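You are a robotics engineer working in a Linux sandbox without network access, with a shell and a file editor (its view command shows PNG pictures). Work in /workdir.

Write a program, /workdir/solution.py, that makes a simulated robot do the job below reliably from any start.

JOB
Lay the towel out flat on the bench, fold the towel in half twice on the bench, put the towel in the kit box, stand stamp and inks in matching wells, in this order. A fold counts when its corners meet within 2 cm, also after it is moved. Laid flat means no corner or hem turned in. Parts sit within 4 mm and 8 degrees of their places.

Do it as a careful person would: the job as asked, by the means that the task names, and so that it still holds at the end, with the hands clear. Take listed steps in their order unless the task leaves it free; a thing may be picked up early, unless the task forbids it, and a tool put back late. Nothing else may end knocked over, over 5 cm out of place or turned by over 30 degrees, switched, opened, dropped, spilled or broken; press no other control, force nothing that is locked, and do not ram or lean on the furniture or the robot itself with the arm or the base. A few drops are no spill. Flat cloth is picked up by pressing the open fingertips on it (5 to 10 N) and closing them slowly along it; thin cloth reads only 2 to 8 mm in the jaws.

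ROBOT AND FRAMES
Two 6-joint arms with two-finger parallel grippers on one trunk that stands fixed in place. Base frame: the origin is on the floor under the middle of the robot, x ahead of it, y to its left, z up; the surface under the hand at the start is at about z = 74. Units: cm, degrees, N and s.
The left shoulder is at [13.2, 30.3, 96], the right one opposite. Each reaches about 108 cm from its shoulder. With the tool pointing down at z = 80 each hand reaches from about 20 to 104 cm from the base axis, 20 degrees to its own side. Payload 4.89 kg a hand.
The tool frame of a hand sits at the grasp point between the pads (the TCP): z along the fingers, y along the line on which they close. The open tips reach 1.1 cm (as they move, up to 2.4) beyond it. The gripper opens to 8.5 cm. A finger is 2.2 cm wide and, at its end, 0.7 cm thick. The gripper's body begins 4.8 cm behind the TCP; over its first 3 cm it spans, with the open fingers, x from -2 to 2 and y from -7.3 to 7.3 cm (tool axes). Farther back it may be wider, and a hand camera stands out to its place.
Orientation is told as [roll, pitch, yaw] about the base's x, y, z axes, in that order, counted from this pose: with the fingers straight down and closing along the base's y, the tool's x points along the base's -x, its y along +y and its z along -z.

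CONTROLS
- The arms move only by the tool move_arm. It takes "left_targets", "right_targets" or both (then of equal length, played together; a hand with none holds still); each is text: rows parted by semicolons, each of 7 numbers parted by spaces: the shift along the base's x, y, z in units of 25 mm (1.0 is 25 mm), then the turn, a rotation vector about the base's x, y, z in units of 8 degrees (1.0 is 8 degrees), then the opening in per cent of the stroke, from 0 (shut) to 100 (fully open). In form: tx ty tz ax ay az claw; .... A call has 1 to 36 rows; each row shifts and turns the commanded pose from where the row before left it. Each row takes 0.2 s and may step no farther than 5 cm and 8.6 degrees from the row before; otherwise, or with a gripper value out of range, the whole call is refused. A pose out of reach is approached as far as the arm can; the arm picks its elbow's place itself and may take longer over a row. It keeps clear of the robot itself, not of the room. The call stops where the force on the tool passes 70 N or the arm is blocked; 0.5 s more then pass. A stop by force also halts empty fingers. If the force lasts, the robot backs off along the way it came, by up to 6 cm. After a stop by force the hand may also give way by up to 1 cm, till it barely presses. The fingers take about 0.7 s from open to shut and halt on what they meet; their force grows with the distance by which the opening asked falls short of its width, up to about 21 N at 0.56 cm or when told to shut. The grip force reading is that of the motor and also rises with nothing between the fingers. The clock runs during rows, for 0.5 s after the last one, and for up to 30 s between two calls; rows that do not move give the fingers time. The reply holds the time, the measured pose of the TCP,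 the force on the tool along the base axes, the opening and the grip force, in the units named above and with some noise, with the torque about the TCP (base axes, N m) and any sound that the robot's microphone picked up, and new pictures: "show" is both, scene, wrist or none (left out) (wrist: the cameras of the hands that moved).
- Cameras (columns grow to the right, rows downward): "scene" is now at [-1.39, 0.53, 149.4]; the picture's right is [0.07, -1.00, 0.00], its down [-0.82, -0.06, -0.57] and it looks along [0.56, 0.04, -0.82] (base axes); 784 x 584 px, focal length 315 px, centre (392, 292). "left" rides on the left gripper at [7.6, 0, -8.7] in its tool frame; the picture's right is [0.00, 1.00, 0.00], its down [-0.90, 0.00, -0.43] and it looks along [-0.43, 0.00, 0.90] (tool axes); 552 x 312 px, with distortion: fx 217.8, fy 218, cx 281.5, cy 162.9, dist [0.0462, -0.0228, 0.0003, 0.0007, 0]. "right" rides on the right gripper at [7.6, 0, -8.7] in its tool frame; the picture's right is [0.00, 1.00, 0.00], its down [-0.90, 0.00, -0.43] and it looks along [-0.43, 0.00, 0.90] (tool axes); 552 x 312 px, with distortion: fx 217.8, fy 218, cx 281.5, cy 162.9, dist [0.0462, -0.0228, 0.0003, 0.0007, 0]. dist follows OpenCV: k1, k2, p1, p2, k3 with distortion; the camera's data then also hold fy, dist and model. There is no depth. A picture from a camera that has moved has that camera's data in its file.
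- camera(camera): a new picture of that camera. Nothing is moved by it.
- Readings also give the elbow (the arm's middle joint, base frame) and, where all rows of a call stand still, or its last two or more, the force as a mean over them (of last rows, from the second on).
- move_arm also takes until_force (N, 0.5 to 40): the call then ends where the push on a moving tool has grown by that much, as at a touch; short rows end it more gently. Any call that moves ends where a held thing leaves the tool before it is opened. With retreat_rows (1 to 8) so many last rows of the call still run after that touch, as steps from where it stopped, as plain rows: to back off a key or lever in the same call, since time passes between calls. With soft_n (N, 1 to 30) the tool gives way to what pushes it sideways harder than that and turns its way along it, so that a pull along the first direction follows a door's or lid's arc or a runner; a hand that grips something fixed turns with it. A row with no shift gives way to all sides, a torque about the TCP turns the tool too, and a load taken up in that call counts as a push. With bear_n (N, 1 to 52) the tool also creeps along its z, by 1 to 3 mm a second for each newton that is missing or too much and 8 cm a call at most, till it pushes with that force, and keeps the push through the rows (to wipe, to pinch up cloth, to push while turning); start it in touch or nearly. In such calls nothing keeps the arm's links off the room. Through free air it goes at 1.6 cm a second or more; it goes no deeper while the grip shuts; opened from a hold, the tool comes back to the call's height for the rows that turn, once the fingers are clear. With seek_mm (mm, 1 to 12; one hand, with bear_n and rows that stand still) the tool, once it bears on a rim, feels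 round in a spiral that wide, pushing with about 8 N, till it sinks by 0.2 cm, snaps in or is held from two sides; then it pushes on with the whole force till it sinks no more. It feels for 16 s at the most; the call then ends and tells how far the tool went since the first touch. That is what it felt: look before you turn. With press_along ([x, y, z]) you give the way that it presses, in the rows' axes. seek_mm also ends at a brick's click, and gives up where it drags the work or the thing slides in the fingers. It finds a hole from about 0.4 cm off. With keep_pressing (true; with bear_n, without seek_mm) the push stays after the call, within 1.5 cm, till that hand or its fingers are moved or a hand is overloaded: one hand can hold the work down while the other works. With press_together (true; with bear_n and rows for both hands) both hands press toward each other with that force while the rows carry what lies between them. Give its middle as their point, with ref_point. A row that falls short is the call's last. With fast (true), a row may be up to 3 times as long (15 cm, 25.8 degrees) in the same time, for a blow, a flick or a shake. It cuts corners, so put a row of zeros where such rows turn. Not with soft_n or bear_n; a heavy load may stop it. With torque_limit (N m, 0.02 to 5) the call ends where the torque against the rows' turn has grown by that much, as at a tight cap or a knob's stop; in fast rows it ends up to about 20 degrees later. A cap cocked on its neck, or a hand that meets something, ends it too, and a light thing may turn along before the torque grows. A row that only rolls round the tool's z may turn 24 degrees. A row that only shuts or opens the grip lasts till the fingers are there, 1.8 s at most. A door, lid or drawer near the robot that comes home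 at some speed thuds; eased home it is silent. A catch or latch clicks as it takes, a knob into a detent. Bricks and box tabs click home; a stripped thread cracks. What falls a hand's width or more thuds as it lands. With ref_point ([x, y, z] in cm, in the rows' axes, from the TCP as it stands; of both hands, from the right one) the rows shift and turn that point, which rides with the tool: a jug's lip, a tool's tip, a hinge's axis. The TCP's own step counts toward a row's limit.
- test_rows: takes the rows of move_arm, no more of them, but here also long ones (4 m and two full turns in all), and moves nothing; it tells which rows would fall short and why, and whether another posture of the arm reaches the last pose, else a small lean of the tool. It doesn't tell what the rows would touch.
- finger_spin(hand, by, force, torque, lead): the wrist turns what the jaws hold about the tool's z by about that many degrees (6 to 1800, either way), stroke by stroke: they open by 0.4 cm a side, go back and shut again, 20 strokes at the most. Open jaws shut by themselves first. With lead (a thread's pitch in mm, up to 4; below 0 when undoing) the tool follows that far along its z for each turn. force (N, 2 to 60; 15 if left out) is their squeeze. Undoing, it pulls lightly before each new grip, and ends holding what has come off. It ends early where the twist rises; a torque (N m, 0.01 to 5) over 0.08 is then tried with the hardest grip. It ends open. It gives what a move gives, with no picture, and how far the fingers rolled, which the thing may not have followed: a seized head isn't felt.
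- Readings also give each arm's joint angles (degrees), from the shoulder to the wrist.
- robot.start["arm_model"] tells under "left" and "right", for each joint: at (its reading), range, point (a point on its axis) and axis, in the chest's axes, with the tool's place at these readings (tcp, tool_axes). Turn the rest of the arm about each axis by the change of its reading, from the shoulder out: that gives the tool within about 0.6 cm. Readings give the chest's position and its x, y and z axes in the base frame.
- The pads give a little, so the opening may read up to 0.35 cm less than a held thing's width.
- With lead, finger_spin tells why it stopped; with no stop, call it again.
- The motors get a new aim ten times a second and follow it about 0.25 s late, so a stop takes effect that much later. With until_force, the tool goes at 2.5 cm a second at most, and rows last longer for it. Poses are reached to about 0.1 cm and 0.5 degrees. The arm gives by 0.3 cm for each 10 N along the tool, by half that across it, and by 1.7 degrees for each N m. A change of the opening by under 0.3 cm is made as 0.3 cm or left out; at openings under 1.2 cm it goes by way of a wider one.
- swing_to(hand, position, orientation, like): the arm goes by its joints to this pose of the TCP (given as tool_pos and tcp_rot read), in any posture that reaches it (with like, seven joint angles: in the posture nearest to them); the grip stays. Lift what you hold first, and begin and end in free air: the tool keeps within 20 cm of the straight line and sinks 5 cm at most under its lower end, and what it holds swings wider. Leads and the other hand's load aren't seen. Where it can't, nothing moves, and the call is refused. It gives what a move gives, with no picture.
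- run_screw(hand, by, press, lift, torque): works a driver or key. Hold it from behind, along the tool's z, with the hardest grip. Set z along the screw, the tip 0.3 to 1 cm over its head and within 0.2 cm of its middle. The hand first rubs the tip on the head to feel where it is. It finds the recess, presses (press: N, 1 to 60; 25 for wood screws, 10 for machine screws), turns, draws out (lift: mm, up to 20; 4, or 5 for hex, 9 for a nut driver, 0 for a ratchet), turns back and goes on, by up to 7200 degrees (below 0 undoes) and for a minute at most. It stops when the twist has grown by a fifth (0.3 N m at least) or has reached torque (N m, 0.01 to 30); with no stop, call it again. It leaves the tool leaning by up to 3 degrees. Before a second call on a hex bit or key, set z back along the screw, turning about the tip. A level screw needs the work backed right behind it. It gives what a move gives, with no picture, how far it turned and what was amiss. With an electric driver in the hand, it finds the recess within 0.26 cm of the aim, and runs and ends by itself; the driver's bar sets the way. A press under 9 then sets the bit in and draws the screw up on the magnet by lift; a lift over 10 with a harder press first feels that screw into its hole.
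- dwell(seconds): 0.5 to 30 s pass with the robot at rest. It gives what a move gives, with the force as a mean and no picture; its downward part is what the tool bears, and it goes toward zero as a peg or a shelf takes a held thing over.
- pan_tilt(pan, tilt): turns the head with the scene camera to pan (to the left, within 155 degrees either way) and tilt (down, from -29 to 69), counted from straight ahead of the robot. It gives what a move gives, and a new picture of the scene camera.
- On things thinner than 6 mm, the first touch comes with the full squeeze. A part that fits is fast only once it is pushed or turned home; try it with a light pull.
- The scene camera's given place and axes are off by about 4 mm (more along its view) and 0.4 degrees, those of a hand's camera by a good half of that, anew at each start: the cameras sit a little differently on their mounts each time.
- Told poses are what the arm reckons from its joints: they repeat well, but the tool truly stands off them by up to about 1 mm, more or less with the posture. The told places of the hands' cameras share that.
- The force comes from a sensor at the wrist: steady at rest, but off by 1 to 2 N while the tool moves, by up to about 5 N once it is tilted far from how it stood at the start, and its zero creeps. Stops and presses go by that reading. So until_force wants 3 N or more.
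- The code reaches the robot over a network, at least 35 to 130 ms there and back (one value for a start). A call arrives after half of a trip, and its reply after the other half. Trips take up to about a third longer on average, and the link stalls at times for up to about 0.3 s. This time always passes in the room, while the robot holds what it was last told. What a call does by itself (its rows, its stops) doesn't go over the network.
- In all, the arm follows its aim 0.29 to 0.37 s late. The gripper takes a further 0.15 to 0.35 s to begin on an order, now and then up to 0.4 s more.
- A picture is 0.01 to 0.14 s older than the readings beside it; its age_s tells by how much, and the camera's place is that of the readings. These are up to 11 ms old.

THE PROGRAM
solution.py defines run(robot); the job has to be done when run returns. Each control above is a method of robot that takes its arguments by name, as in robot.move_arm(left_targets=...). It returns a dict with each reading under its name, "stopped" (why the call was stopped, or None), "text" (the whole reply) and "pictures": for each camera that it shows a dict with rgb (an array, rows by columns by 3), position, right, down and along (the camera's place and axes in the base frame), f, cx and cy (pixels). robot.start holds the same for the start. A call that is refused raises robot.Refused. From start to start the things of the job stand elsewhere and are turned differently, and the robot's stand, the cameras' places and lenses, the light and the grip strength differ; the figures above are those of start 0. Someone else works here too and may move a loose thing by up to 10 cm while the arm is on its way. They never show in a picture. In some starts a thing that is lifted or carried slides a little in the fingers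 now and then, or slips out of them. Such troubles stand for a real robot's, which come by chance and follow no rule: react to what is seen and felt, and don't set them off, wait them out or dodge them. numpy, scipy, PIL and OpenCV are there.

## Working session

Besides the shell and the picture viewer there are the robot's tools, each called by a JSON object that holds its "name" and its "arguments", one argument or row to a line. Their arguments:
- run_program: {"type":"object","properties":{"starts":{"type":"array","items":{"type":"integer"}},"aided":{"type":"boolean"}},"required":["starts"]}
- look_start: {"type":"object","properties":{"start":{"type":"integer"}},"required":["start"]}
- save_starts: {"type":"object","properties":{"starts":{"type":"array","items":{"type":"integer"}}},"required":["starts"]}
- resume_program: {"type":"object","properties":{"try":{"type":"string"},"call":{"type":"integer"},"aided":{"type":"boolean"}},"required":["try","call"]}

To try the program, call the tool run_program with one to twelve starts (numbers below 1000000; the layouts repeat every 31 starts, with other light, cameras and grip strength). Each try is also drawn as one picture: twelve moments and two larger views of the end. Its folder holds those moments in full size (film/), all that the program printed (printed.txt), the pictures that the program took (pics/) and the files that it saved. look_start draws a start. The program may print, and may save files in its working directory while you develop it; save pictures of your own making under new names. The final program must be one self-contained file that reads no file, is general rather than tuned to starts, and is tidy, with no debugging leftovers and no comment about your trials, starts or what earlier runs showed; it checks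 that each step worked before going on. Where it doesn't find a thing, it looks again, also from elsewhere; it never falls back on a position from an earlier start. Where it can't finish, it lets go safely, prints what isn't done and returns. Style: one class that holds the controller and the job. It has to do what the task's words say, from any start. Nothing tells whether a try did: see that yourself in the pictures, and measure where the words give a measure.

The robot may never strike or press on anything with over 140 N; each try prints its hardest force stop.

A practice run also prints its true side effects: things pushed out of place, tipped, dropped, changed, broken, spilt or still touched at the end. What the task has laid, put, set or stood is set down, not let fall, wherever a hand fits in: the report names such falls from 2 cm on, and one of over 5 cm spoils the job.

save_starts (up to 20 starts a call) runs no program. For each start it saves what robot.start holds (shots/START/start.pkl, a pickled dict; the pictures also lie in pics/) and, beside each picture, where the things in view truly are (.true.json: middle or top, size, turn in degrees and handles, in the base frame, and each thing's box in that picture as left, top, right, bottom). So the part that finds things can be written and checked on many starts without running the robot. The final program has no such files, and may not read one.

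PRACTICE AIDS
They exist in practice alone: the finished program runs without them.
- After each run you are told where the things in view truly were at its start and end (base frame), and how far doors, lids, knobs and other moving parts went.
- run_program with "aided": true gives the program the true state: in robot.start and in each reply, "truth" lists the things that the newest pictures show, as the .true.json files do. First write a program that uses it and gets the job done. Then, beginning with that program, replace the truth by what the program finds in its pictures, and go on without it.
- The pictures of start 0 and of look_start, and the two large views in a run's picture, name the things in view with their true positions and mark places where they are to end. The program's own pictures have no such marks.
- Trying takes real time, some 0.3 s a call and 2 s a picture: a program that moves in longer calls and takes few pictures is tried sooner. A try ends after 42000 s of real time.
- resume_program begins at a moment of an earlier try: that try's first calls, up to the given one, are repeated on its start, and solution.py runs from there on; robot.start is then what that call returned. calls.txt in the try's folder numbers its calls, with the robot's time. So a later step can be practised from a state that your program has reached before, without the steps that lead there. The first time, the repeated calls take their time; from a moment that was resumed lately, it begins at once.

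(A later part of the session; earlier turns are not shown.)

```bash
cd /workdir; wc -l src/*.py dev/*.py; cat src/00_head.py src/10_arm.py
```

```text
   146 src/00_head.py
   296 src/10_arm.py
   165 src/20_see.py
   224 src/30_survey.py
   193 src/40_towel_see.py
   440 src/50_towel_hold.py
   116 src/55_smooth.py
   263 src/60_fold.py
   190 src/70_parts.py
    68 dev/base.py
     8 dev/bot.py
    20 dev/bx.py
    21 dev/byc.py
    20 dev/byc2.py
  2033 dev/core.py
    16 dev/cr.py
    11 dev/crop.py
    17 dev/cz.py
    26 dev/e1.py
    28 dev/e2.py
    24 dev/e3.py
    32 dev/e4.py
    15 dev/e5.py
     9 dev/ed.py
    15 dev/f1.py
    12 dev/f2.py
    14 dev/f3.py
    16 dev/f4.py
    13 dev/g1.py
    43 dev/g2.py
    44 dev/gaps.py
    13 dev/gs.py
   101 dev/harness.py
    12 dev/hc.py
    14 dev/lint.py
    21 dev/ly.py
    44 dev/m1.py
    24 dev/m2.py
    29 dev/m3.py
    11 dev/maps.py
    14 dev/mk.py
    15 dev/mont.py
    11 dev/nudge.py
    34 dev/off.py
    10 dev/own.py
    29 dev/pin.py
    12 dev/pp.py
     7 dev/ps.py
    39 dev/r.py
    25 dev/rel.py
     5 dev/rep.py
    17 dev/rz.py
    13 dev/rz2.py
    11 dev/save.py
     1 dev/saved.py
    15 dev/sc.py
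    18 dev/seq.py
    13 dev/sh.py
    14 dev/sil.py
     8 dev/sk.py
    19 dev/slip.py
    14 dev/sp.py
    14 dev/sp2.py
    17 dev/st.py
    20 dev/t1.py
    10 dev/t2.py
    28 dev/t3.py
    11 dev/t4.py
    18 dev/t5.py
    13 dev/t6.py
    19 dev/t7.py
    24 dev/t8.py
     1 dev/v.py
    56 dev/vis.py
    10 dev/vs.py
    10 dev/w1.py
     7 dev/w2.py
    29 dev/w3.py
     4 dev/w4.py
    17 dev/w5.py
    32 dev/w6.py
    25 dev/w7.py
    18 dev/w8.py
    59 dev/w9.py
    13 dev/x.py
     8 dev/x1.py
    59 dev/x2.py
    78 dev/x3.py
    10 dev/z.py
    15 dev/zm.py
  5776 total
"""Lay a towel flat, fold it twice, put it in the kit box, then seat the stamp and the inks.

Units are cm, degrees and N, in the base frame.  A hand's pose is six numbers: the point where
its shut fingertips meet, its yaw, and its lean (a level vector toward which the fingers point,
as long as the angle by which they leave the vertical).
"""
from itertools import combinations, permutations, product
from types import SimpleNamespace

import cv2
import numpy as np
from scipy import ndimage
from scipy.spatial.transform import Rotation

HANDS = ("left", "right")
SIDE = {"left": 1.0, "right": -1.0}
OTHER = {"left": "right", "right": "left"}
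NEAR, FAR = -1, 1               # the towel's two long sides, and the ways toward them

BENCH_Z = 74.0
STROKE = 8.5                    # widest opening of the jaws
TIP = 2.4                       # from the TCP to the shut fingertips
CAMERA_MOUNT = (-7.6, 0.0, 8.7 + TIP)   # a hand's camera, from its fingertips
FINGERTIP_HALVES = (0.9, 0.5)   # of the end face of the shut fingers
WRIST_RANGE = 168.0
MAX_LEAN = 42.0                 # at the bench; with more, the forearm comes down on things
TRUNK_FRONT = 26.0              # a wrist stays ahead of this
ARM_GAP = 2.5                   # least room between the two arms
ROOM = (15.0, 135.0, -105.0, 115.0)     # x and y bounds of the bench map
WOOD = np.array([1.17, 1.0, 0.815])     # the bench's colour in a balanced picture
WOOD_WARMTH = 0.35

TOWEL_LONG, TOWEL_SHORT = 47.3, 34.4
TOWEL_AREA = TOWEL_LONG * TOWEL_SHORT
TOWEL_DIAGONAL = float(np.hypot(TOWEL_LONG, TOWEL_SHORT))
PAD_LONG, PAD_SHORT = TOWEL_LONG / 2, TOWEL_SHORT / 2      # the towel, folded twice
LAYER = 0.1                     # thickness of the cloth under a fingertip
FIRM = 0.135                    # jaws narrower than this hold cloth by its very edge
DOUBLED = 0.225                 # jaws wider than this hold more than one layer
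FOURFOLD = 0.285                # jaws wider than this hold four layers
OUTLINE_STEP = 0.2
PATCH = np.array(list(product(np.linspace(-0.5, 0.5, 9), repeat=2)))    # points all over a unit square
BITES = (2.6, 3.0, 3.8, 4.8)    # how much of a corner a pinch takes in, try after try
TRAIL_WIDTHS = (7, 10, 13, 14, 14, 12, 10, 8, 6)    # room beside a trailed towel, tail to head
FLING = ((-24, 0), (-16, 0), (-8, 0), (0, 0), (0, -2), (-7, -9), (-14, -17), (-17, -20))    # ahead, up
HOVER = 0.12                    # of a smoothing finger above the cloth
GRIP_INSET = 2.2                # of a pinch from the end of a crease
RIDGE_OPENING, RIDGE_FORCE = 4.6, 10
PAD_BITE, PAD_THICKNESS = 3.3, 0.4      # of the folded towel, in a pinch at its last crease
STRIP_TOLERANCE, PAD_TOLERANCE = 2.0, 2.0
RUCK_LIFT, RUCK_GRIP = 10.0, 4.2        # heights of the hands at a ruck's two ends
TAUTNESS = 0.014                # by this share a carried crease is stretched
BAY_REACH = 11.0                # from the middle of the bay to where the crease is let go
# How a lifted crease comes down, by the towel's layers.  Each stage gives the way still to go and
# the height, both as a share of the hanging length and some cm, and then the tilt of the hands.
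LANDINGS = {1: ((1, 15, 1, 2, 0), (1, -3, 1, -6, 10), (0, 0, 0, 1.1, 25)),
            2: ((1, 15, 1, 2, 0), (1, -3, 1, -6, 20), (0, 4, 0, 4.5, 50), (0, 0, 0, 2.5, 50)),
            4: ((1, 7, 1, 1.5, 0), (1, 0, 1, -0.5, 0), (0.2, 0.5, 0.36, 0, 0), (0, 0, 0, 1.5, 0))}
SWING = ((0.39, 0), (0, 0), (0.5, 0.125), (1, 1))      # shares ahead and down

WELL_PITCH, STAMP_PITCH = 5.4, 5.8
WELL_Z = BENCH_Z + 2.3          # top of the insert that holds the wells
RING_RADIUS = 2.47
CAP_RADIUS = 1.8
POT_HEIGHT = 4.9
STAMP_SIDE, BLOCK_HEIGHT, STAMP_HEIGHT = 3.8, 2.7, 6.3
KNOB_RADIUS = 1.28
TRAY_Z = BENCH_Z + 0.5          # floor of the tray, and of the box
BOX_HALF, BOX_DEPTH = 14.5, 3.1
BAY_HALVES = np.array([13.8, 10.5])     # of the box's compartment for the towel
INKS = ("red", "yellow", "green", "blue")
PART_HEIGHT = {"stamp": STAMP_HEIGHT, **dict.fromkeys(INKS, POT_HEIGHT)}
GRIP_HEIGHT = {"stamp": BLOCK_HEIGHT, **dict.fromkeys(INKS, 2.4)}    # fingertips above a part's foot


class KitJob:
    """Controls the two arms and carries out the job."""

    def __init__(self, robot):
        self.robot = robot
        self.state = dict(robot.start)
        self.opening = {hand: self.state[hand + "_grip_width"] for hand in HANDS}
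        self.arms = {hand: self.measure_arm(robot.start["arm_model"][hand]) for hand in HANDS}
        self.mount_error = {"left": np.zeros(3), "right": np.zeros(3), "scene": np.zeros(3)}
        self.wood_seen = {camera: [] for camera in self.mount_error}
        self.bench = None
        self.box = None
        self.parts = {}
        self.done = []
        self.site = None
        self.towel_near = None
        self.misses = []
        self.laid = []

    # ------------------------------------------------------------------ small geometry

    @staticmethod
    def changed(record, **fields):
        return SimpleNamespace(**{**vars(record), **fields})

    @staticmethod
    def unit(vector):
        vector = np.asarray(vector, float)
        return vector / np.maximum(np.linalg.norm(vector, axis=-1, keepdims=True), 1e-9)

    @staticmethod
    def heading(vector):
        return float(np.degrees(np.arctan2(vector[1], vector[0])))

    @staticmethod
    def toward(degrees):
        return np.array([np.cos(np.radians(degrees)), np.sin(np.radians(degrees))])

    @staticmethod
    def leftward(vector):
        return np.array([-vector[1], vector[0]])

    @staticmethod
    def wrap(degrees, period=360.0):
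        return (degrees + period / 2) % period - period / 2

    @staticmethod
    def gap(a, b):
        return float(np.linalg.norm(np.asarray(a)[:2] - np.asarray(b)[:2]))

    @staticmethod
    def at(point, z, yaw, lean=(0.0, 0.0)):
        return np.array([point[0], point[1], z, yaw, lean[0], lean[1]], float)

    @staticmethod
    def shifted(pose, by=(0.0, 0.0), z=None):
        pose = np.array(pose, float)
        pose[:2] += by
        if z is not None:
            pose[2] = z
        return pose

    @staticmethod
    def raised(pose, by):
        return pose + [0, 0, by, 0, 0, 0]

    def arc(self, first, last, profile):
        """Poses between two others, each given by its share of the way and its height."""
        return [self.shifted(first + share * (last - first), z=BENCH_Z + height)
                for share, height in profile]

    # ------------------------------------------------------------------ arm model

    def measure_arm(self, model):
        """Link lengths and offsets of one arm, from the robot's own description."""
        points = np.array(model["point"]) + self.state["chest position"]
        normal = np.array(model["axis"][1])
        base, shoulder, _, elbow, wrist, _, flange = points

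        def in_plane(vector):
            return np.linalg.norm(vector - normal * (vector @ normal))

        tcp = np.array(model["tcp"]) + self.state["chest position"]
        knuckle = (flange - wrist) @ model["axis"][5]
        return SimpleNamespace(
            base=base, upper=in_plane(elbow - shoulder), fore=in_plane(wrist - elbow),
            offset=(points[5] - base) @ normal, knuckle=abs(knuckle),
            hand=abs((tcp - wrist) @ model["axis"][6]) + TIP)

    @staticmethod
    def turn_of(pose):
        lean = Rotation.from_rotvec([pose[5], -pose[4], 0.0], degrees=True)
        return lean * Rotation.from_euler("z", pose[3], degrees=True)

    def fingers_of(self, pose):
        angle = np.radians(np.hypot(pose[4], pose[5]))
        return np.append(np.sin(angle) * self.unit(pose[4:6]), -np.cos(angle))

    def pose_of(self, tip, turn):
        fingers = turn.apply([0.0, 0.0, -1.0])
        lean = np.degrees(np.arccos(np.clip(-fingers[2], -1, 1))) * self.unit(fingers[:2])
        pose = self.at(tip, tip[2], 0.0, lean)
        pose[3] = (self.turn_of(pose).inv() * turn).as_rotvec(degrees=True)[2]
        return pose

    def pose(self, hand):
        """The hand's present pose, with its yaw counted the way that the wrist can turn."""
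        turn = Rotation.from_euler("xyz", self.state[hand + "_tcp_rot"], degrees=True)
        tip = self.state[hand + "_tool_pos"] + turn.apply([0.0, 0.0, -TIP])
        return self.unwound(hand, self.pose_of(tip, turn))

    def unwound(self, hand, pose):
        joints = self.posture(hand, pose)
        about = joints.bearing + joints.twist
        return self.at(pose, pose[2], about + self.wrap(pose[3] - about), pose[4:6])

    def posture(self, hand, pose):
        """Where the arm's joints are for a pose, and how much reach it has to spare."""
        arm = self.arms[hand]
        fingers = self.fingers_of(pose)
        knuckle = pose[:3] - arm.hand * fingers
        out = (knuckle - arm.base)[:2]
        skew = np.arcsin(np.clip(arm.offset / np.linalg.norm(out), -1, 1))
        bearing = self.heading(out) - np.degrees(skew)
        ahead = np.append(self.toward(bearing), 0.0)
        normal = np.append(self.toward(bearing + 90), 0.0)
        forward = self.unit(np.cross(fingers, normal))
        corner = knuckle - arm.knuckle * forward
        wrist = corner - arm.offset * normal
        span = np.linalg.norm(wrist - arm.base)
        cosine = (arm.upper ** 2 + span ** 2 - arm.fore ** 2) / (2 * arm.upper * span)
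        rise = np.arctan2(wrist[2] - arm.base[2], (wrist - arm.base) @ ahead)
        rise += np.arccos(np.clip(cosine, -1, 1))
        elbow = arm.base + arm.upper * (np.cos(rise) * ahead + [0.0, 0.0, np.sin(rise)])
        return SimpleNamespace(bearing=bearing, spare=arm.upper + arm.fore - span, elbow=elbow,
                               wrist=wrist, corner=corner, knuckle=knuckle,
                               inboard=arm.offset * normal,
                               cramped=span < 25 or (wrist - arm.base) @ ahead < 15,
                               twist=-self.heading(self.turn_of(pose).inv().apply(forward)))

    def reachable(self, hand, pose):
        return self.posture(hand, pose).spare >= 0.7

    def comfortable(self, hand, pose, spare=1.2):
        """Whether the arm takes a pose with room to spare, in its joints and from the wall."""
        joints = self.posture(hand, pose)
        return (joints.spare >= spare and abs(joints.twist) < WRIST_RANGE and not joints.cramped
                and not self.overhang(hand, pose))

    def overhang(self, hand, pose):
        """By how much a hand is too near the bench's far edge, where a wall may stand."""
        if self.bench is None or pose[:2] @ self.bench.back < self.bench.depth - 35:
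            return 0.0
        joints = self.posture(hand, pose)
        bulges = pose[:3] + self.turn_of(pose).apply([CAMERA_MOUNT, (0, 3, 8), (0, -3, 8)])
        bulges = np.vstack([bulges, joints.knuckle, joints.corner])
        return max((bulges[:, :2] @ self.bench.back).max() + 6.0 - self.bench.depth, 0.0)

    def allowed(self, hand, pose):
        """The nearest pose that is within reach and clear of the wall."""
        pose = self.leaned(hand, pose)
        excess = self.overhang(hand, pose)
        return self.shifted(pose, -excess * self.bench.back) if excess else pose

    def leaned(self, hand, pose, way=None):
        """The pose, leaning just as far as the arm needs (outward unless told), else drawn in."""
        if self.reachable(hand, pose):
            return pose
        outward = self.unit(pose[:2] - self.arms[hand].base[:2])
        way = outward if way is None else way
        along, most = pose[4:6] @ way, np.clip(MAX_LEAN + pose[2] - BENCH_Z - 2, MAX_LEAN, 76)
        room = max(np.sqrt(max(along ** 2 + most ** 2 - pose[4:6] @ pose[4:6], 0)) - along, 0)

        def eased(amount):
            inward, lean = -max(amount - room, 0) * outward, min(amount, room) * way
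            return pose + [*inward, 0, 0, *lean]

        low, high = 0.0, room + 30
        for _ in range(9):
            middle = (low + high) / 2
            low, high = (low, middle) if self.reachable(hand, eased(middle)) else (middle, high)
        return eased(high)

    def body(self, hand, pose, opening):
        """Spheres (x, y, z, radius) that cover the arm and its hand."""
        joints, base = self.posture(hand, pose), self.arms[hand].base
        turn = self.turn_of(pose)
        camera_side, closing, back = turn.apply([[-1, 0, 0], [0, 1, 0], [0, 0, 1]])
        tip, inboard = pose[:3], joints.inboard
        limbs = [(base + inboard, joints.elbow + inboard, 7.5),
                 (joints.elbow + inboard, joints.elbow, 7.5),
                 (joints.elbow, joints.wrist, 5.0),
                 (joints.wrist - 0.1 * inboard, joints.corner, 5.0),
                 (1.2 * joints.corner - 0.2 * joints.knuckle, joints.knuckle, 4.7),
                 (joints.knuckle + 2 * back, tip + 11 * back, 4.7),
                 (tip + 11.5 * back - 2.5 * camera_side, tip + 12 * back + 8 * camera_side, 3.0)]
        for sign in (-1, 1):
            root = tip + 8 * back + sign * (2.5 + 0.3 * opening) * closing
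            limbs.append((tip + back + sign * opening / 2 * closing, root, 2.2))
        spheres = []
        for start, end, radius in limbs:
            count = int(np.linalg.norm(end - start) / (0.6 * radius)) + 2
            spheres += [[*centre, radius] for centre in np.linspace(start, end, count)]
        return np.array(spheres)

    def headroom(self, pose, opening):
        """How far a hand, apart from its fingertips, stays above the bench and what is on it."""
        half = opening / 2
        stations = [(1.1, half + 1.3, 3.0), (2.0, half + 3.0, 5.0), (2.0, 6.4 + 0.22 * half, 8.5),
                    (4.3, 2.5, 11.0)]
        outline = ndimage.zoom(stations, (2.5, 1), order=1)
        points = [(a * x, b * y, z) for x, y, z in outline for a in (-1, 1) for b in (-1, 1)]
        points += [(x, y, z) for x, z in ((-5.5, 10.0), (-9.8, 11.0)) for y in (-2.4, 2.4)]
        points = pose[:3] + self.turn_of(pose).apply(points)
        return float((points[:, 2] - self.ground(points, 1.0)).min())

    def ground(self, points, radius):
        """The height of what lies under these points, or this near to them."""
        return np.select([self.depth_in_bay(points) > radius, self.depth_in_box(points) > -radius,
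                          self.clearance(points) < radius, self.on_bench(points) > -radius],
                         [TRAY_Z, TRAY_Z + BOX_DEPTH, TRAY_Z + STAMP_HEIGHT, BENCH_Z])

    def manageable(self, hand, pose, before=None):
        """Whether the arm takes a pose clear of everything, without unwinding its wrist on the way."""
        joints = self.posture(hand, pose)
        if joints.spare < 0.9 or before is not None and abs(joints.twist - self.posture(hand, before).twist) > 180:
            return False
        bulges = np.array([joints.knuckle, joints.corner, joints.wrist])
        return (joints.knuckle[0] > TRUNK_FRONT and self.comfortable(hand, pose, 0.9)
                and (pose[2] > BENCH_Z + 15 or self.headroom(pose, 2.0) > 0.7
                     and (bulges[:, 2] - self.ground(bulges, 8.0)).min() > 9))

    def room_between(self, poses, opening=4.0):
        """The clear distance between the two arms at these poses."""
        return self.apart(*(self.body(hand, poses[hand], opening) for hand in HANDS))

    @staticmethod
    def apart(first, second):
        distance = np.linalg.norm(first[:, None, :3] - second[None, :, :3], axis=2)
        return float((distance - first[:, None, 3] - second[None, :, 3]).min())

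    def cheapest(self, options, opening):
        """Of each hand's options (a pose and a cost), the best that keep the arms apart, or None."""
        bodies = {}
        for choice in sorted(product(*options.values()), key=lambda both: sum(o.cost for o in both)):
            for hand, option in zip(options, choice):
                if id(option) not in bodies:
                    bodies[id(option)] = self.body(hand, option.pose, opening)
            if len(choice) == 1 or self.apart(*(bodies[id(option)] for option in choice)) > ARM_GAP:
                return dict(zip(options, choice))
        return None

    # ------------------------------------------------------------------ motion

    def call(self, control, **arguments):
        reply = getattr(self.robot, control)(**arguments)
        self.state.update(reply)
        return reply

    def send(self, rows, **options):
        targets = {hand + "_targets": "; ".join(" ".join(f"{value:.4f}" for value in row)
                                                for row in own) for hand, own in rows.items()}
        return self.call("move_arm", **targets, **options)

    def rows_along(self, hand, poses):
        turns = Rotation.concatenate([self.turn_of(pose) for pose in poses])
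        tcp = poses[:, :3] - TIP * turns.apply([0.0, 0.0, -1.0])
        steps = (turns[1:] * turns[:-1].inv()).as_rotvec(degrees=True)
        claw = np.full(len(steps), np.clip(100 * self.opening[hand] / STROKE, 0, 100))
        return np.column_stack([np.diff(tcp, axis=0) / 2.5, steps / 8, claw])

    def timed(self, paths, step, ease):
        """Turn waypoints into one pose a row, in step for both hands and smoothed over `ease`."""
        routes = {}
        for hand, waypoints in paths.items():
            stops = [self.pose(hand)]
            stops += [self.unwound(hand, self.allowed(hand, pose)) for pose in waypoints]
            legs = [np.linspace(a, b, 13)[1:] for a, b in zip(stops, stops[1:])]
            routes[hand] = np.array(stops[:1] + [self.allowed(hand, p) for p in np.vstack(legs)])
        effort = 1e-6
        for hand, route in routes.items():
            rows = self.rows_along(hand, route)
            effort = np.maximum(effort, np.linalg.norm(rows[:, :3], axis=1) * 2.5 / step)
            effort = np.maximum(effort, np.linalg.norm(rows[:, 3:6], axis=1))
        clock = np.concatenate([[0.0], np.cumsum(effort)])
        ticks = np.linspace(0.0, clock[-1], int(np.ceil(clock[-1])) + 1)
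        ticks = np.pad(ticks, ease - 1, mode="edge")
        window = np.ones(ease) / ease
        return {hand: np.column_stack([np.convolve(np.interp(ticks, clock, column), window, "valid")
                                       for column in route.T]) for hand, route in routes.items()}

    def move(self, paths, step=4.5, ease=2, opening=None, **options):
        """Lead each hand through its waypoints.  True if nothing stopped it and it got there."""
        if opening is not None:
            self.opening.update({hand: opening for hand in paths})
        routes = self.timed(paths, step, ease)
        for first in range(0, len(next(iter(routes.values()))) - 1, 35):
            rows = {}
            for hand, route in routes.items():
                part = route[first + 1:first + 36]
                part = part + np.outer(np.linspace(1, 0, len(part) + 1)[1:],
                                       self.pose(hand) - route[first])
                rows[hand] = self.rows_along(hand, np.vstack([self.pose(hand), part, part[-1]]))
            try:
                if self.send(rows, **options)["stopped"]:
                    return False
            except self.robot.Refused:
                return False
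        return all(np.linalg.norm(self.pose(hand)[:3] - route[-1, :3]) < 1.5
                   for hand, route in routes.items())

    def play(self, paths, counts, **options):
        """Lead each hand through its waypoints in one call, with so many rows to each."""
        clock, rows = np.cumsum([0, *counts]), {}
        for hand, path in paths.items():
            columns = [np.interp(range(clock[-1] + 1), clock, column)
                       for column in np.vstack([self.pose(hand), path]).T]
            rows[hand] = self.rows_along(hand, np.column_stack(columns))
        return self.send(rows, **options)

    def go(self, paths, **options):
        """A move that has to arrive."""
        if not self.move(paths, **options):
            raise RuntimeError(self.state["stopped"] or "a hand did not get to its place")

    def set_jaws(self, hands, opening):
        self.opening.update({hand: opening for hand in hands})
        self.send({hand: [[0, 0, 0, 0, 0, 0, 100 * opening / STROKE]] for hand in hands})

    def width(self, hand):
        return self.state[hand + "_grip_width"]

    def risen(self, hand, z):
        """The hand's pose, upright and at least this high."""
        pose = self.pose(hand)
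        return self.at(pose, max(pose[2], z), pose[3])

    def travel(self, goals, over=BENCH_Z + 12, **options):
        """Take empty hands to their goals, high enough to pass over all that is on the bench."""
        def paths():
            return {hand: [self.risen(hand, over), self.shifted(goal, z=max(goal[2], over)), goal]
                    for hand, goal in goals.items()}

        if len(goals) == 1:
            self.make_way(*paths().popitem())
        if not self.move(paths(), **options):
            if self.state["stopped"]:
                raise RuntimeError(self.state["stopped"])
            self.park(*(hand for hand in HANDS if hand not in self.holding()))
            self.go(paths(), **options)

    def make_way(self, hand, waypoints):
        """Park the idle arm if it stands in the way of the working one."""
        idle, stops = OTHER[hand], [self.pose(hand), *waypoints]
        poses = np.vstack([np.linspace(a, b, 5) for a, b in zip(stops, stops[1:])])
        room = min(self.room_between({hand: self.leaned(hand, pose), idle: self.pose(idle)}, STROKE)
                   for pose in poses)
        if room < 6 and idle not in self.holding():
            self.park(idle)

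    def parked(self, hand):
        aside = 14.0 if hand == "left" else 4.0
        return self.at(self.arms[hand].base[:2] + [42.0, aside], BENCH_Z + 26, 0.0)

    def park(self, *hands):
        self.go({hand: [self.risen(hand, BENCH_Z + 14), self.parked(hand)] for hand in hands})
```

```bash
cd /workdir; cat src/60_fold.py; cat dev/r.py; cat dev/v.sh; cat dev/x.py
```

```text
    # ------------------------------------------------------------------ folding and boxing
    # Both hands pinch up the ends of a crease and lift it, so that the two halves hang side by
    # side.  Drawn along as they come down, the hems trail out evenly and lie on each other.

    def inspect(self, long, short, tolerance):
        """The outline of the folded towel, which has to be a clean rectangle of this size."""
        shape = self.find_towel(20 + 0.68 * long)
        if min(max(self.misfit(shape, *size)) for size in permutations((long, short))) > tolerance:
            raise RuntimeError("the towel's corners don't meet")
        return shape

    def crease_of(self, shape, heading, layers):
        """The line to lift an outline by, across the side that runs most nearly along a heading."""
        corners = self.box_round(shape).corners
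        sides = np.roll(corners, -1, axis=0) - corners
        sides = (sides - np.roll(sides, 2, axis=0)) / 2
        heading += self.wrap(self.heading(max(sides, key=np.linalg.norm)) - heading, 90)
        length, width = ((sides @ self.toward(heading + turn)).max() for turn in (0, 90))
        return self.crease_at(corners.mean(axis=0), heading, length, width, layers)

    def crease_at(self, centre, heading, length, width, layers):
        """The line to lift a towel by, with the length that will hang from it.

        That is its middle line, or its last crease once it has four layers.
        """
        ahead, drop = (length / 2 - PAD_BITE, length - PAD_BITE) if layers == 4 else (0, (length - RIDGE_OPENING) / 2)
        return SimpleNamespace(middle=centre + ahead * self.toward(heading), heading=heading, layers=layers,
                               sense=int(layers == 4), span=width - 2 * GRIP_INSET, drop=drop)

    def crease_after(self, crease, berth):
        """The next line to lift the towel by, once it is halved onto a berth."""
        centre, long, wide = self.middle_on(crease, berth), crease.drop + 2.6, crease.span + 2 * GRIP_INSET
        if crease.layers == 1:
            return self.crease_at(centre, berth.heading + 90, wide, long, 2)
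        return self.crease_at(centre, berth.heading, long, wide, 4)

    def middle_on(self, crease, berth):
        return berth.end - (crease.drop / 2 - 1) * self.toward(berth.heading)

    def fold_lengthwise(self, shape):
        """Fold the flat towel into a long strip.  Gives the crease for the second fold."""
        missing = self.box_round(shape).missing
        plan = self.plan_lift(self.crease_of(shape, self.site.angle, 1))
        self.pick_up(plan, self.pinch_ridge)
        self.fly(plan, self.swing_down)
        self.release_ridge()
        self.find_box()
        self.mark_obstacles()
        crease = self.crease_of(self.inspect(TOWEL_LONG, PAD_SHORT, STRIP_TOLERANCE), plan.berth.heading + 90, 2)
        # The fuller of the two upper corners is the one to go underneath: it is less apt to turn in.
        return self.changed(crease, sense=np.sign(missing @ [1, -1, 1, -1]))

    def fold_across(self, crease):
        """Fold the strip in half.  Gives the crease to carry it by."""
        plan = self.plan_lift(crease)
        self.pick_up(plan, self.pinch_ruck)
        self.fly(plan, self.swing_down)
        self.release_ridge()
        return self.crease_of(self.inspect(PAD_LONG, PAD_SHORT, PAD_TOLERANCE), plan.berth.heading, 4)

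    def box_towel(self, crease):
        """Lift the folded towel by its last crease into the bay, and see that it lies inside."""
        plan = self.plan_lift(crease)
        self.pick_up(plan, self.pinch_crease)
        self.fly(plan, self.draw_down)
        self.release_ridge()
        self.find_box()
        shape = self.inspect(PAD_LONG, PAD_SHORT, PAD_TOLERANCE)
        if self.depth_in_bay(shape.outline).min() < -1.0:
            raise RuntimeError("the towel hangs over the wall of the box")

    def berths_in_bay(self):
        """The ways into the bay: over a wall, which keeps the hems trailing, or else straight down."""
        return [SimpleNamespace(end=self.box.bay + BAY_REACH * way, heading=self.heading(way),
                                floor=TRAY_Z, profile=LANDINGS[4][skip:], trouble=6.0 * skip)
                for skip in (0, 1) for way in (-self.box.along, self.box.along)]

    def berths_on_bench(self, crease):
        """Free places to lay a crease within reach of both hands, the handiest first."""
        ends = self.bench.grid.points[::3, ::3, :2].reshape(-1, 2)
        ends = ends[(np.linalg.norm(ends - crease.middle, axis=1) < 45) & (self.elbow_room(ends) > 0)]
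        profile = LANDINGS[crease.layers]
        run, berths = crease.drop + profile[0][1] - 3, []
        for turn in range(-180, 180, 15):
            way, along = self.toward(crease.heading + turn), self.toward(crease.heading + turn + 90)
            patch = (PATCH * [run + 2, crease.span + 2 * GRIP_INSET] - [run / 2 - 1, 0]) @ [way, along]
            again = self.crease_after(crease, SimpleNamespace(end=ends, heading=crease.heading + turn)).middle
            margins = [self.elbow_room(ends[:, None] + patch).min(axis=1) - 2.5]
            for hand, arm in self.arms.items():
                own = ends + SIDE[hand] * along[1] * crease.span / 2 * along - arm.base[:2]
                spans = np.linalg.norm([own, own - run * way], axis=2)
                margins += [*0.6 * (100 - spans), *0.6 * (spans - 32),
                            0.5 * (92 - np.linalg.norm(again - arm.base[:2], axis=1))]
            trouble = (np.exp(-0.6 * np.array(margins)).sum(axis=0)
                       + np.linalg.norm(ends - run * way - crease.middle, axis=1) / 300
                       + (self.wrap(turn, 180) / (90 * crease.layers)) ** 2)
            best = trouble.argmin()
            if margins[0][best] > -2:
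                berths.append(SimpleNamespace(end=ends[best], heading=crease.heading + turn,
                                              floor=BENCH_Z, profile=profile, trouble=trouble[best]))
        return sorted(berths, key=lambda berth: berth.trouble)[:12]

    @staticmethod
    def strain(hold):
        return sum(grip.cost for grip in hold.values())

    def holds_on(self, crease):
        """The ways for both hands to stand on the ends of a crease, the most upright first."""
        line, holds = np.array([*crease.middle, BENCH_Z + 1.0, crease.heading, 0.0]), []
        for side in (1, -1):
            ways = [[list(self.leanings(hand, SimpleNamespace(offset=side * SIDE[hand] * crease.span / 2,
                                                              turn=turn, pose=None), line))
                     for turn in (-90, 90)] for hand in HANDS]
            holds += [self.cheapest(dict(zip(HANDS, options)), RIDGE_OPENING) for options in product(*ways)]
        return sorted(filter(None, holds), key=self.strain)

    def leanings(self, hand, grip, line):
        """The ways to hold one end of a line (x, y, z, heading, wished tilt) after the grip's last pose.

        The fingers lean along the line, nearly as they pinched it, and tilt round it.
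        """
        way = self.toward(line[3])
        along = self.leftward(way)
        if grip.pose is None:
            before = []
            options = [dict(lean=lean, pinched=lean, tilt=0, cost=(lean / 20) ** 2) for lean in range(-35, 36, 7)]
        else:
            before = [grip.pose]
            options = [dict(lean=grip.pinched + bend, tilt=tilt,
                            cost=(bend / 12) ** 2 + ((tilt - line[4]) / (45 - abs(line[4]) / 2)) ** 2 + ((tilt - grip.tilt) / 70) ** 2)
                       for bend, tilt in product((0, -9, 9, -18, 18), grip.tilt + np.arange(-30, 31, 10))]
        for option in options:
            upright = self.at(line[:2] + grip.offset * along, line[2], line[3] + grip.turn, option["lean"] * along)
            tilting = self.turn_of(self.at(line, 0.0, 0.0, -option["tilt"] * way))
            pose = self.unwound(hand, self.pose_of(upright[:3], tilting * self.turn_of(upright)))
            if self.manageable(hand, pose, *before):
                yield self.changed(grip, pose=pose, **option)

    def flight(self, crease, berth, turn):
        """The lines by which a crease rises, turns by this much on its way, and lands on a berth."""
        way, heading = self.toward(berth.heading), crease.heading + turn
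        sense = np.sign(way @ self.toward(heading))
        landing = [[*berth.end - (back * crease.drop + more_back) * way,
                    berth.floor + up * crease.drop + more_up, heading, sense * tilt]
                   for back, more_back, up, more_up, tilt in berth.profile]
        count = int(max(abs(turn) / 22, self.gap(crease.middle, landing[0]) / 14)) + 1
        lines = np.linspace([*crease.middle, 0.0, crease.heading, 0.0], landing[0], 4 * count + 1)
        under = lines[:, :2] + np.multiply.outer(np.linspace(-0.5, 0.5, 7) * crease.span, self.toward(lines[:, 3] + 90).T)
        lines[:, 2] = ndimage.maximum_filter1d(self.ground(under, 3.5).max(axis=0), 7) + crease.drop + 2
        return np.vstack([lines[::4], landing])

    def plan_lift(self, crease):
        plan = self.easiest_lift(crease, 60.0, crease.layers < 4)
        if plan is None:
            raise RuntimeError("the two hands can't carry the towel from where it lies")
        return plan

    def easiest_lift(self, crease, budget, look_ahead):
        """The way to lift and lay a crease that is easiest, counting the lift to follow; or None."""
        best, firsts = None, self.holds_on(crease)
        for berth in self.berths_in_bay() if crease.layers == 4 else self.berths_on_bench(crease):
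            for plan in self.flights(crease, berth, firsts, budget):
                if look_ahead and plan.cost < budget:
                    sequel = self.easiest_lift(self.crease_after(crease, berth), min(budget - plan.cost, 25.0), False)
                    plan.cost += sequel.cost if sequel else 25.0
                if plan.cost < budget:
                    best, budget = plan, 0.9 * plan.cost - 0.3
        return best

    def flights(self, crease, berth, firsts, budget):
        """The series of holds that take a crease to a berth.

        Their sense is 1 if the half that lies ahead of the crease comes to lie underneath, else -1.
        """
        turns = {sense: self.wrap(berth.heading - crease.heading + 90 * (1 - sense)) for sense in (1, -1)}
        for (sense, turn), first in product(turns.items(), firsts):
            holds, lines = [first], self.flight(crease, berth, turn)
            cost = berth.trouble + 2 * self.strain(first) + (turn / 120) ** 2 + 4.0 * (sense == -crease.sense)
            cost += 2.0 * (lines[:, 2].max() > TRAY_Z + STAMP_HEIGHT + crease.drop)
            while cost < budget and len(holds) <= len(lines) and abs(turn) < 150:
                holds.append(self.cheapest({hand: list(self.leanings(hand, grip, lines[len(holds) - 1]))
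                                            for hand, grip in holds[-1].items()}, 1.0))
                cost += self.strain(holds[-1]) / 3 if holds[-1] else np.inf
            if cost < budget and len(holds) > len(lines):
                yield SimpleNamespace(cost=cost, holds=holds, crease=crease, berth=berth, sense=sense)

    def pick_up(self, plan, grasp):
        stands = {hand: grip.pose for hand, grip in plan.holds[0].items()}
        self.travel({hand: self.aside(hand, stand) for hand, stand in stands.items()}, opening=RIDGE_OPENING)
        self.go({hand: [self.shifted(stand, z=BENCH_Z + 7)] for hand, stand in stands.items()})
        grasp(stands, self.toward(plan.crease.heading))

    def fly(self, plan, land):
        """Lift the crease that the hands have pinched, and lay it on its berth."""
        height = max(BENCH_Z + 6, *(self.pose(hand)[2] + 1 for hand in HANDS))
        self.go({hand: [self.shifted(grip.pose, z=height)] for hand, grip in plan.holds[0].items()}, step=1.0)
        if min(map(self.width, HANDS)) < FIRM:
            raise RuntimeError("a hand has not got hold of the towel")
        paths = {hand: np.array([hold[hand].pose for hold in plan.holds]) for hand in HANDS}
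        stretch = TAUTNESS / 2 * (paths["left"] - paths["right"]) * [1, 1, 0, 0, 0, 0]
        paths = {hand: path + SIDE[hand] * stretch for hand, path in paths.items()}
        count = len(plan.berth.profile)
        self.carry({hand: path[1:-count] for hand, path in paths.items()}, step=2.0, ease=6)
        self.towel_near = self.middle_on(plan.crease, plan.berth)
        land({hand: path[-count:] for hand, path in paths.items()})

    def swing_down(self, paths):
        """Swing the hems back as they come down: landing upright, the lowest would turn under."""
        swings = {hand: [high + (low - high) * [ahead, ahead, down, ahead, ahead, ahead] for ahead, down in SWING]
                  for hand, (high, low, *_) in paths.items()}
        self.carry({hand: [paths[hand][0], swing[0]] for hand, swing in swings.items()}, step=1.6, ease=5)
        self.play({hand: self.pose(hand) + swing[1:] - swing[0] for hand, swing in swings.items()},
                  [1] * (len(SWING) - 1), fast=True)
        self.draw_down({hand: path[2:] for hand, path in paths.items()})

    def draw_down(self, paths):
        self.carry(paths, step=1.6, ease=3)

    def aside(self, hand, pose):
        """A pose above this one, and well away from the other hand."""
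        return self.at(pose[:2] + 12 * self.unit(self.parked(hand)[:2] - self.parked(OTHER[hand])[:2]),
                       BENCH_Z + 13, pose[3], pose[4:6] / 2)

    def pinch_ridge(self, poses, way, opening=RIDGE_OPENING):
        """Press the open fingertips on the cloth and gather it up between them."""
        self.go({hand: [self.shifted(pose, z=BENCH_Z + 2.5)] for hand, pose in poses.items()}, opening=opening)
        self.settle(poses)
        self.stroke(dict.fromkeys(poses, 0 * way), 0.0, RIDGE_FORCE, (4, 9, 3))

    def pinch_crease(self, poses, way):
        """Pin all four layers down with one finger, and sweep the crease up to it with the other."""
        opening = PAD_BITE + 1.0
        roll = self.roll_over(PAD_THICKNESS, opening)
        poses = {hand: pose + [*opening / 2 * way, 0, 0, *-roll * way] for hand, pose in poses.items()}
        self.go({hand: [self.shifted(pose, z=BENCH_Z + 3)] for hand, pose in poses.items()}, opening=opening)
        self.settle(poses)
        self.stroke(dict.fromkeys(poses, way), 0.0, RIDGE_FORCE, (4, 9, 3), PAD_THICKNESS)

    def pinch_ruck(self, poses, way):
        """Pinch up both layers of a halved towel.

        At the hems a pinch would take the upper layer only.  So the folded side is lifted first,
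        which raises a narrow ruck in both, and the other hand shuts on that.
        """
        across = self.leftward(way)
        first, second = sorted(HANDS, key=lambda hand: poses[hand][:2] @ across)
        self.opening[second] = 8.0
        for more in (0.6, 1.0, 1.4):
            self.pinch_ridge({first: self.shifted(poses[first], -0.3 * across)}, way, RIDGE_OPENING + more)
            self.lift([first], 3.0, step=1.0)
            if self.width(first) > FOURFOLD:
                break
        self.go({hand: [self.shifted(self.pose(hand), z=BENCH_Z + RUCK_LIFT)] for hand in HANDS}, step=1.0)
        self.go({second: [self.shifted(poses[second], -1.5 * across, BENCH_Z + RUCK_GRIP)]}, step=2.0)
        self.set_jaws([second], 0.0)

    def release_ridge(self):
        """Open both hands, draw them back along the fingers, and part them."""
        self.set_jaws(HANDS, 1.8)
        poses = {hand: self.pose(hand) for hand in HANDS}
        self.move({hand: [pose - [*5.5 * self.fingers_of(pose), 0, 0, 0], self.aside(hand, pose)]
                   for hand, pose in poses.items()}, step=2.5)


OPS='j.box_towel(j.fold_across(strip()))'
_log=log
def log(*a):
    _log(*a)
    if str(a[0])[:4] in('>> K','>> V','>> P'): print(' '.join(map(str,a))[3:])
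@resumed
def run(j):
    j.limit=5000; T0=time.time(); j.picture('scene'); j.towel_near=np.array(j.truth['towel']['centre'][:2])
    def strip():
        shape=j.find_towel(); j.inner=np.isin(range(4),INNER[j.key]); return j.crease_of(shape,j.heading(shape.centre-C_(j)[:,:2].mean(0))+90,2)
    exec(OPS,dict(globals(),**locals()))
INNER={'080_start25:110': [0, 1], '080_start13:276': [2, 3], '080_start11:119': [0, 1], '080_start5:112': [0, 1]}
RUCK=''; OFF=0
def _ruck(j,P,way):
    if not RUCK: return KitJob.pinch_ruck(j,P,way)
    hem=j.leftward(way); a,b=sorted(HANDS,key=lambda h:P[h][:2]@hem); P={h:j.shifted(p,OFF*way) for h,p in P.items()}
    def K(tag): k=C_(j)[j.order][:,:2]-(P[a]+P[b])[:2]/2; print(tag,j.n,'x',F_(abs(k@way)),'y',F_(k@hem+8.6),'top %.1f'%(j.truth['towel']['top_z']-74),j.width(a),j.width(b))
    def first(op=4.6): j.pinch_ridge({a:P[a]},way,op); K('first')
    def both(op=4.6): j.pinch_ridge(P,way,op); K('both')
    def to(za,zb,inb=0,op=None):
        if op: j.set_jaws([b],op)
        j.go({a:[j.shifted(P[a],z=74+za)],b:[j.shifted(P[b],-inb*hem,74+zb)]},step=1.2); K('to')
    def shut(): j.set_jaws([b],0.); K('shut')
    def pic(): j.picture(b)
    exec(RUCK,dict(globals(),**locals()))
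Dev.pinch_ruck=_ruck
def quick(j,c): p=j.plan_lift(c); j.pick_up(p,j.pinch_ruck); j.fly(p,j.swing_down); j.release_ridge(); K_(j,'see')
def quick(j,c):
    p=j.plan_lift(c); j.pick_up(p,j.pinch_ruck); P=lambda:0; P()
    j.fly(p,lambda paths:(P(),j.swing_down(paths))); P(); j.release_ridge(); K_(j,'see')
def dab(j,c,n=4,inset=1.3):
    way=j.toward(c.heading); hem=j.leftward(way); m=c.middle-(c.span/2+GRIP_INSET-inset)*hem; yaw=j.wrap(c.heading+90,180); u=way*np.sign(way[1])
    xs=np.r_[np.arange(n)*8.8/n,]-19.6+1.4; xs=np.r_[xs,xs[1:]+8.8-2.2]
    spots={h:[j.at(m+(x+23.2*(h=='left'))*u,74,yaw) for x in xs] for h in HANDS}
    j.travel({h:j.raised(p[0],2) for h,p in spots.items()},opening=8.2); j.settle({h:j.raised(p[0],-1) for h,p in spots.items()}); z={h:j.pose(h)[2] for h in HANDS}
    for i in range(len(xs)):
        j.play({h:[j.shifted(j.pose(h),z=z[h]+2),j.shifted(p[i],z=z[h]+2),j.shifted(p[i],z=z[h]+.3),j.shifted(p[i],z=z[h]-.3),j.shifted(p[i],z=z[h]-.3)] for h,p in spots.items()},[1,1,1,1,2])
    j.lift(HANDS,5); return c
#!/bin/bash
cd /workdir; echo "$1" > dev/v.py; dev/build.sh dev/harness.py dev/gaps.py dev/saved.py dev/r.py dev/v.py; date +%T
@guarded
def run(j):
    j.survey(); log('>> @site',j.site.centre,j.site.angle)
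    while j.state['time']<520:
        j.phase=''; shape=j.lay_flat(); log('>> FLAT',j.n,'%d'%j.state['time'])
        try: folds(j,shape)
        except RuntimeError as e:
            log('>> ERR',j.n,str(e)[:100]); j.phase=''; j.put_down()
class Late(Exception): pass
def _limited(self,*a):
    if self.state['time']>(900 if self.phase else 720): raise Late()
around('find_towel',_limited)
Dev.limit=930
```

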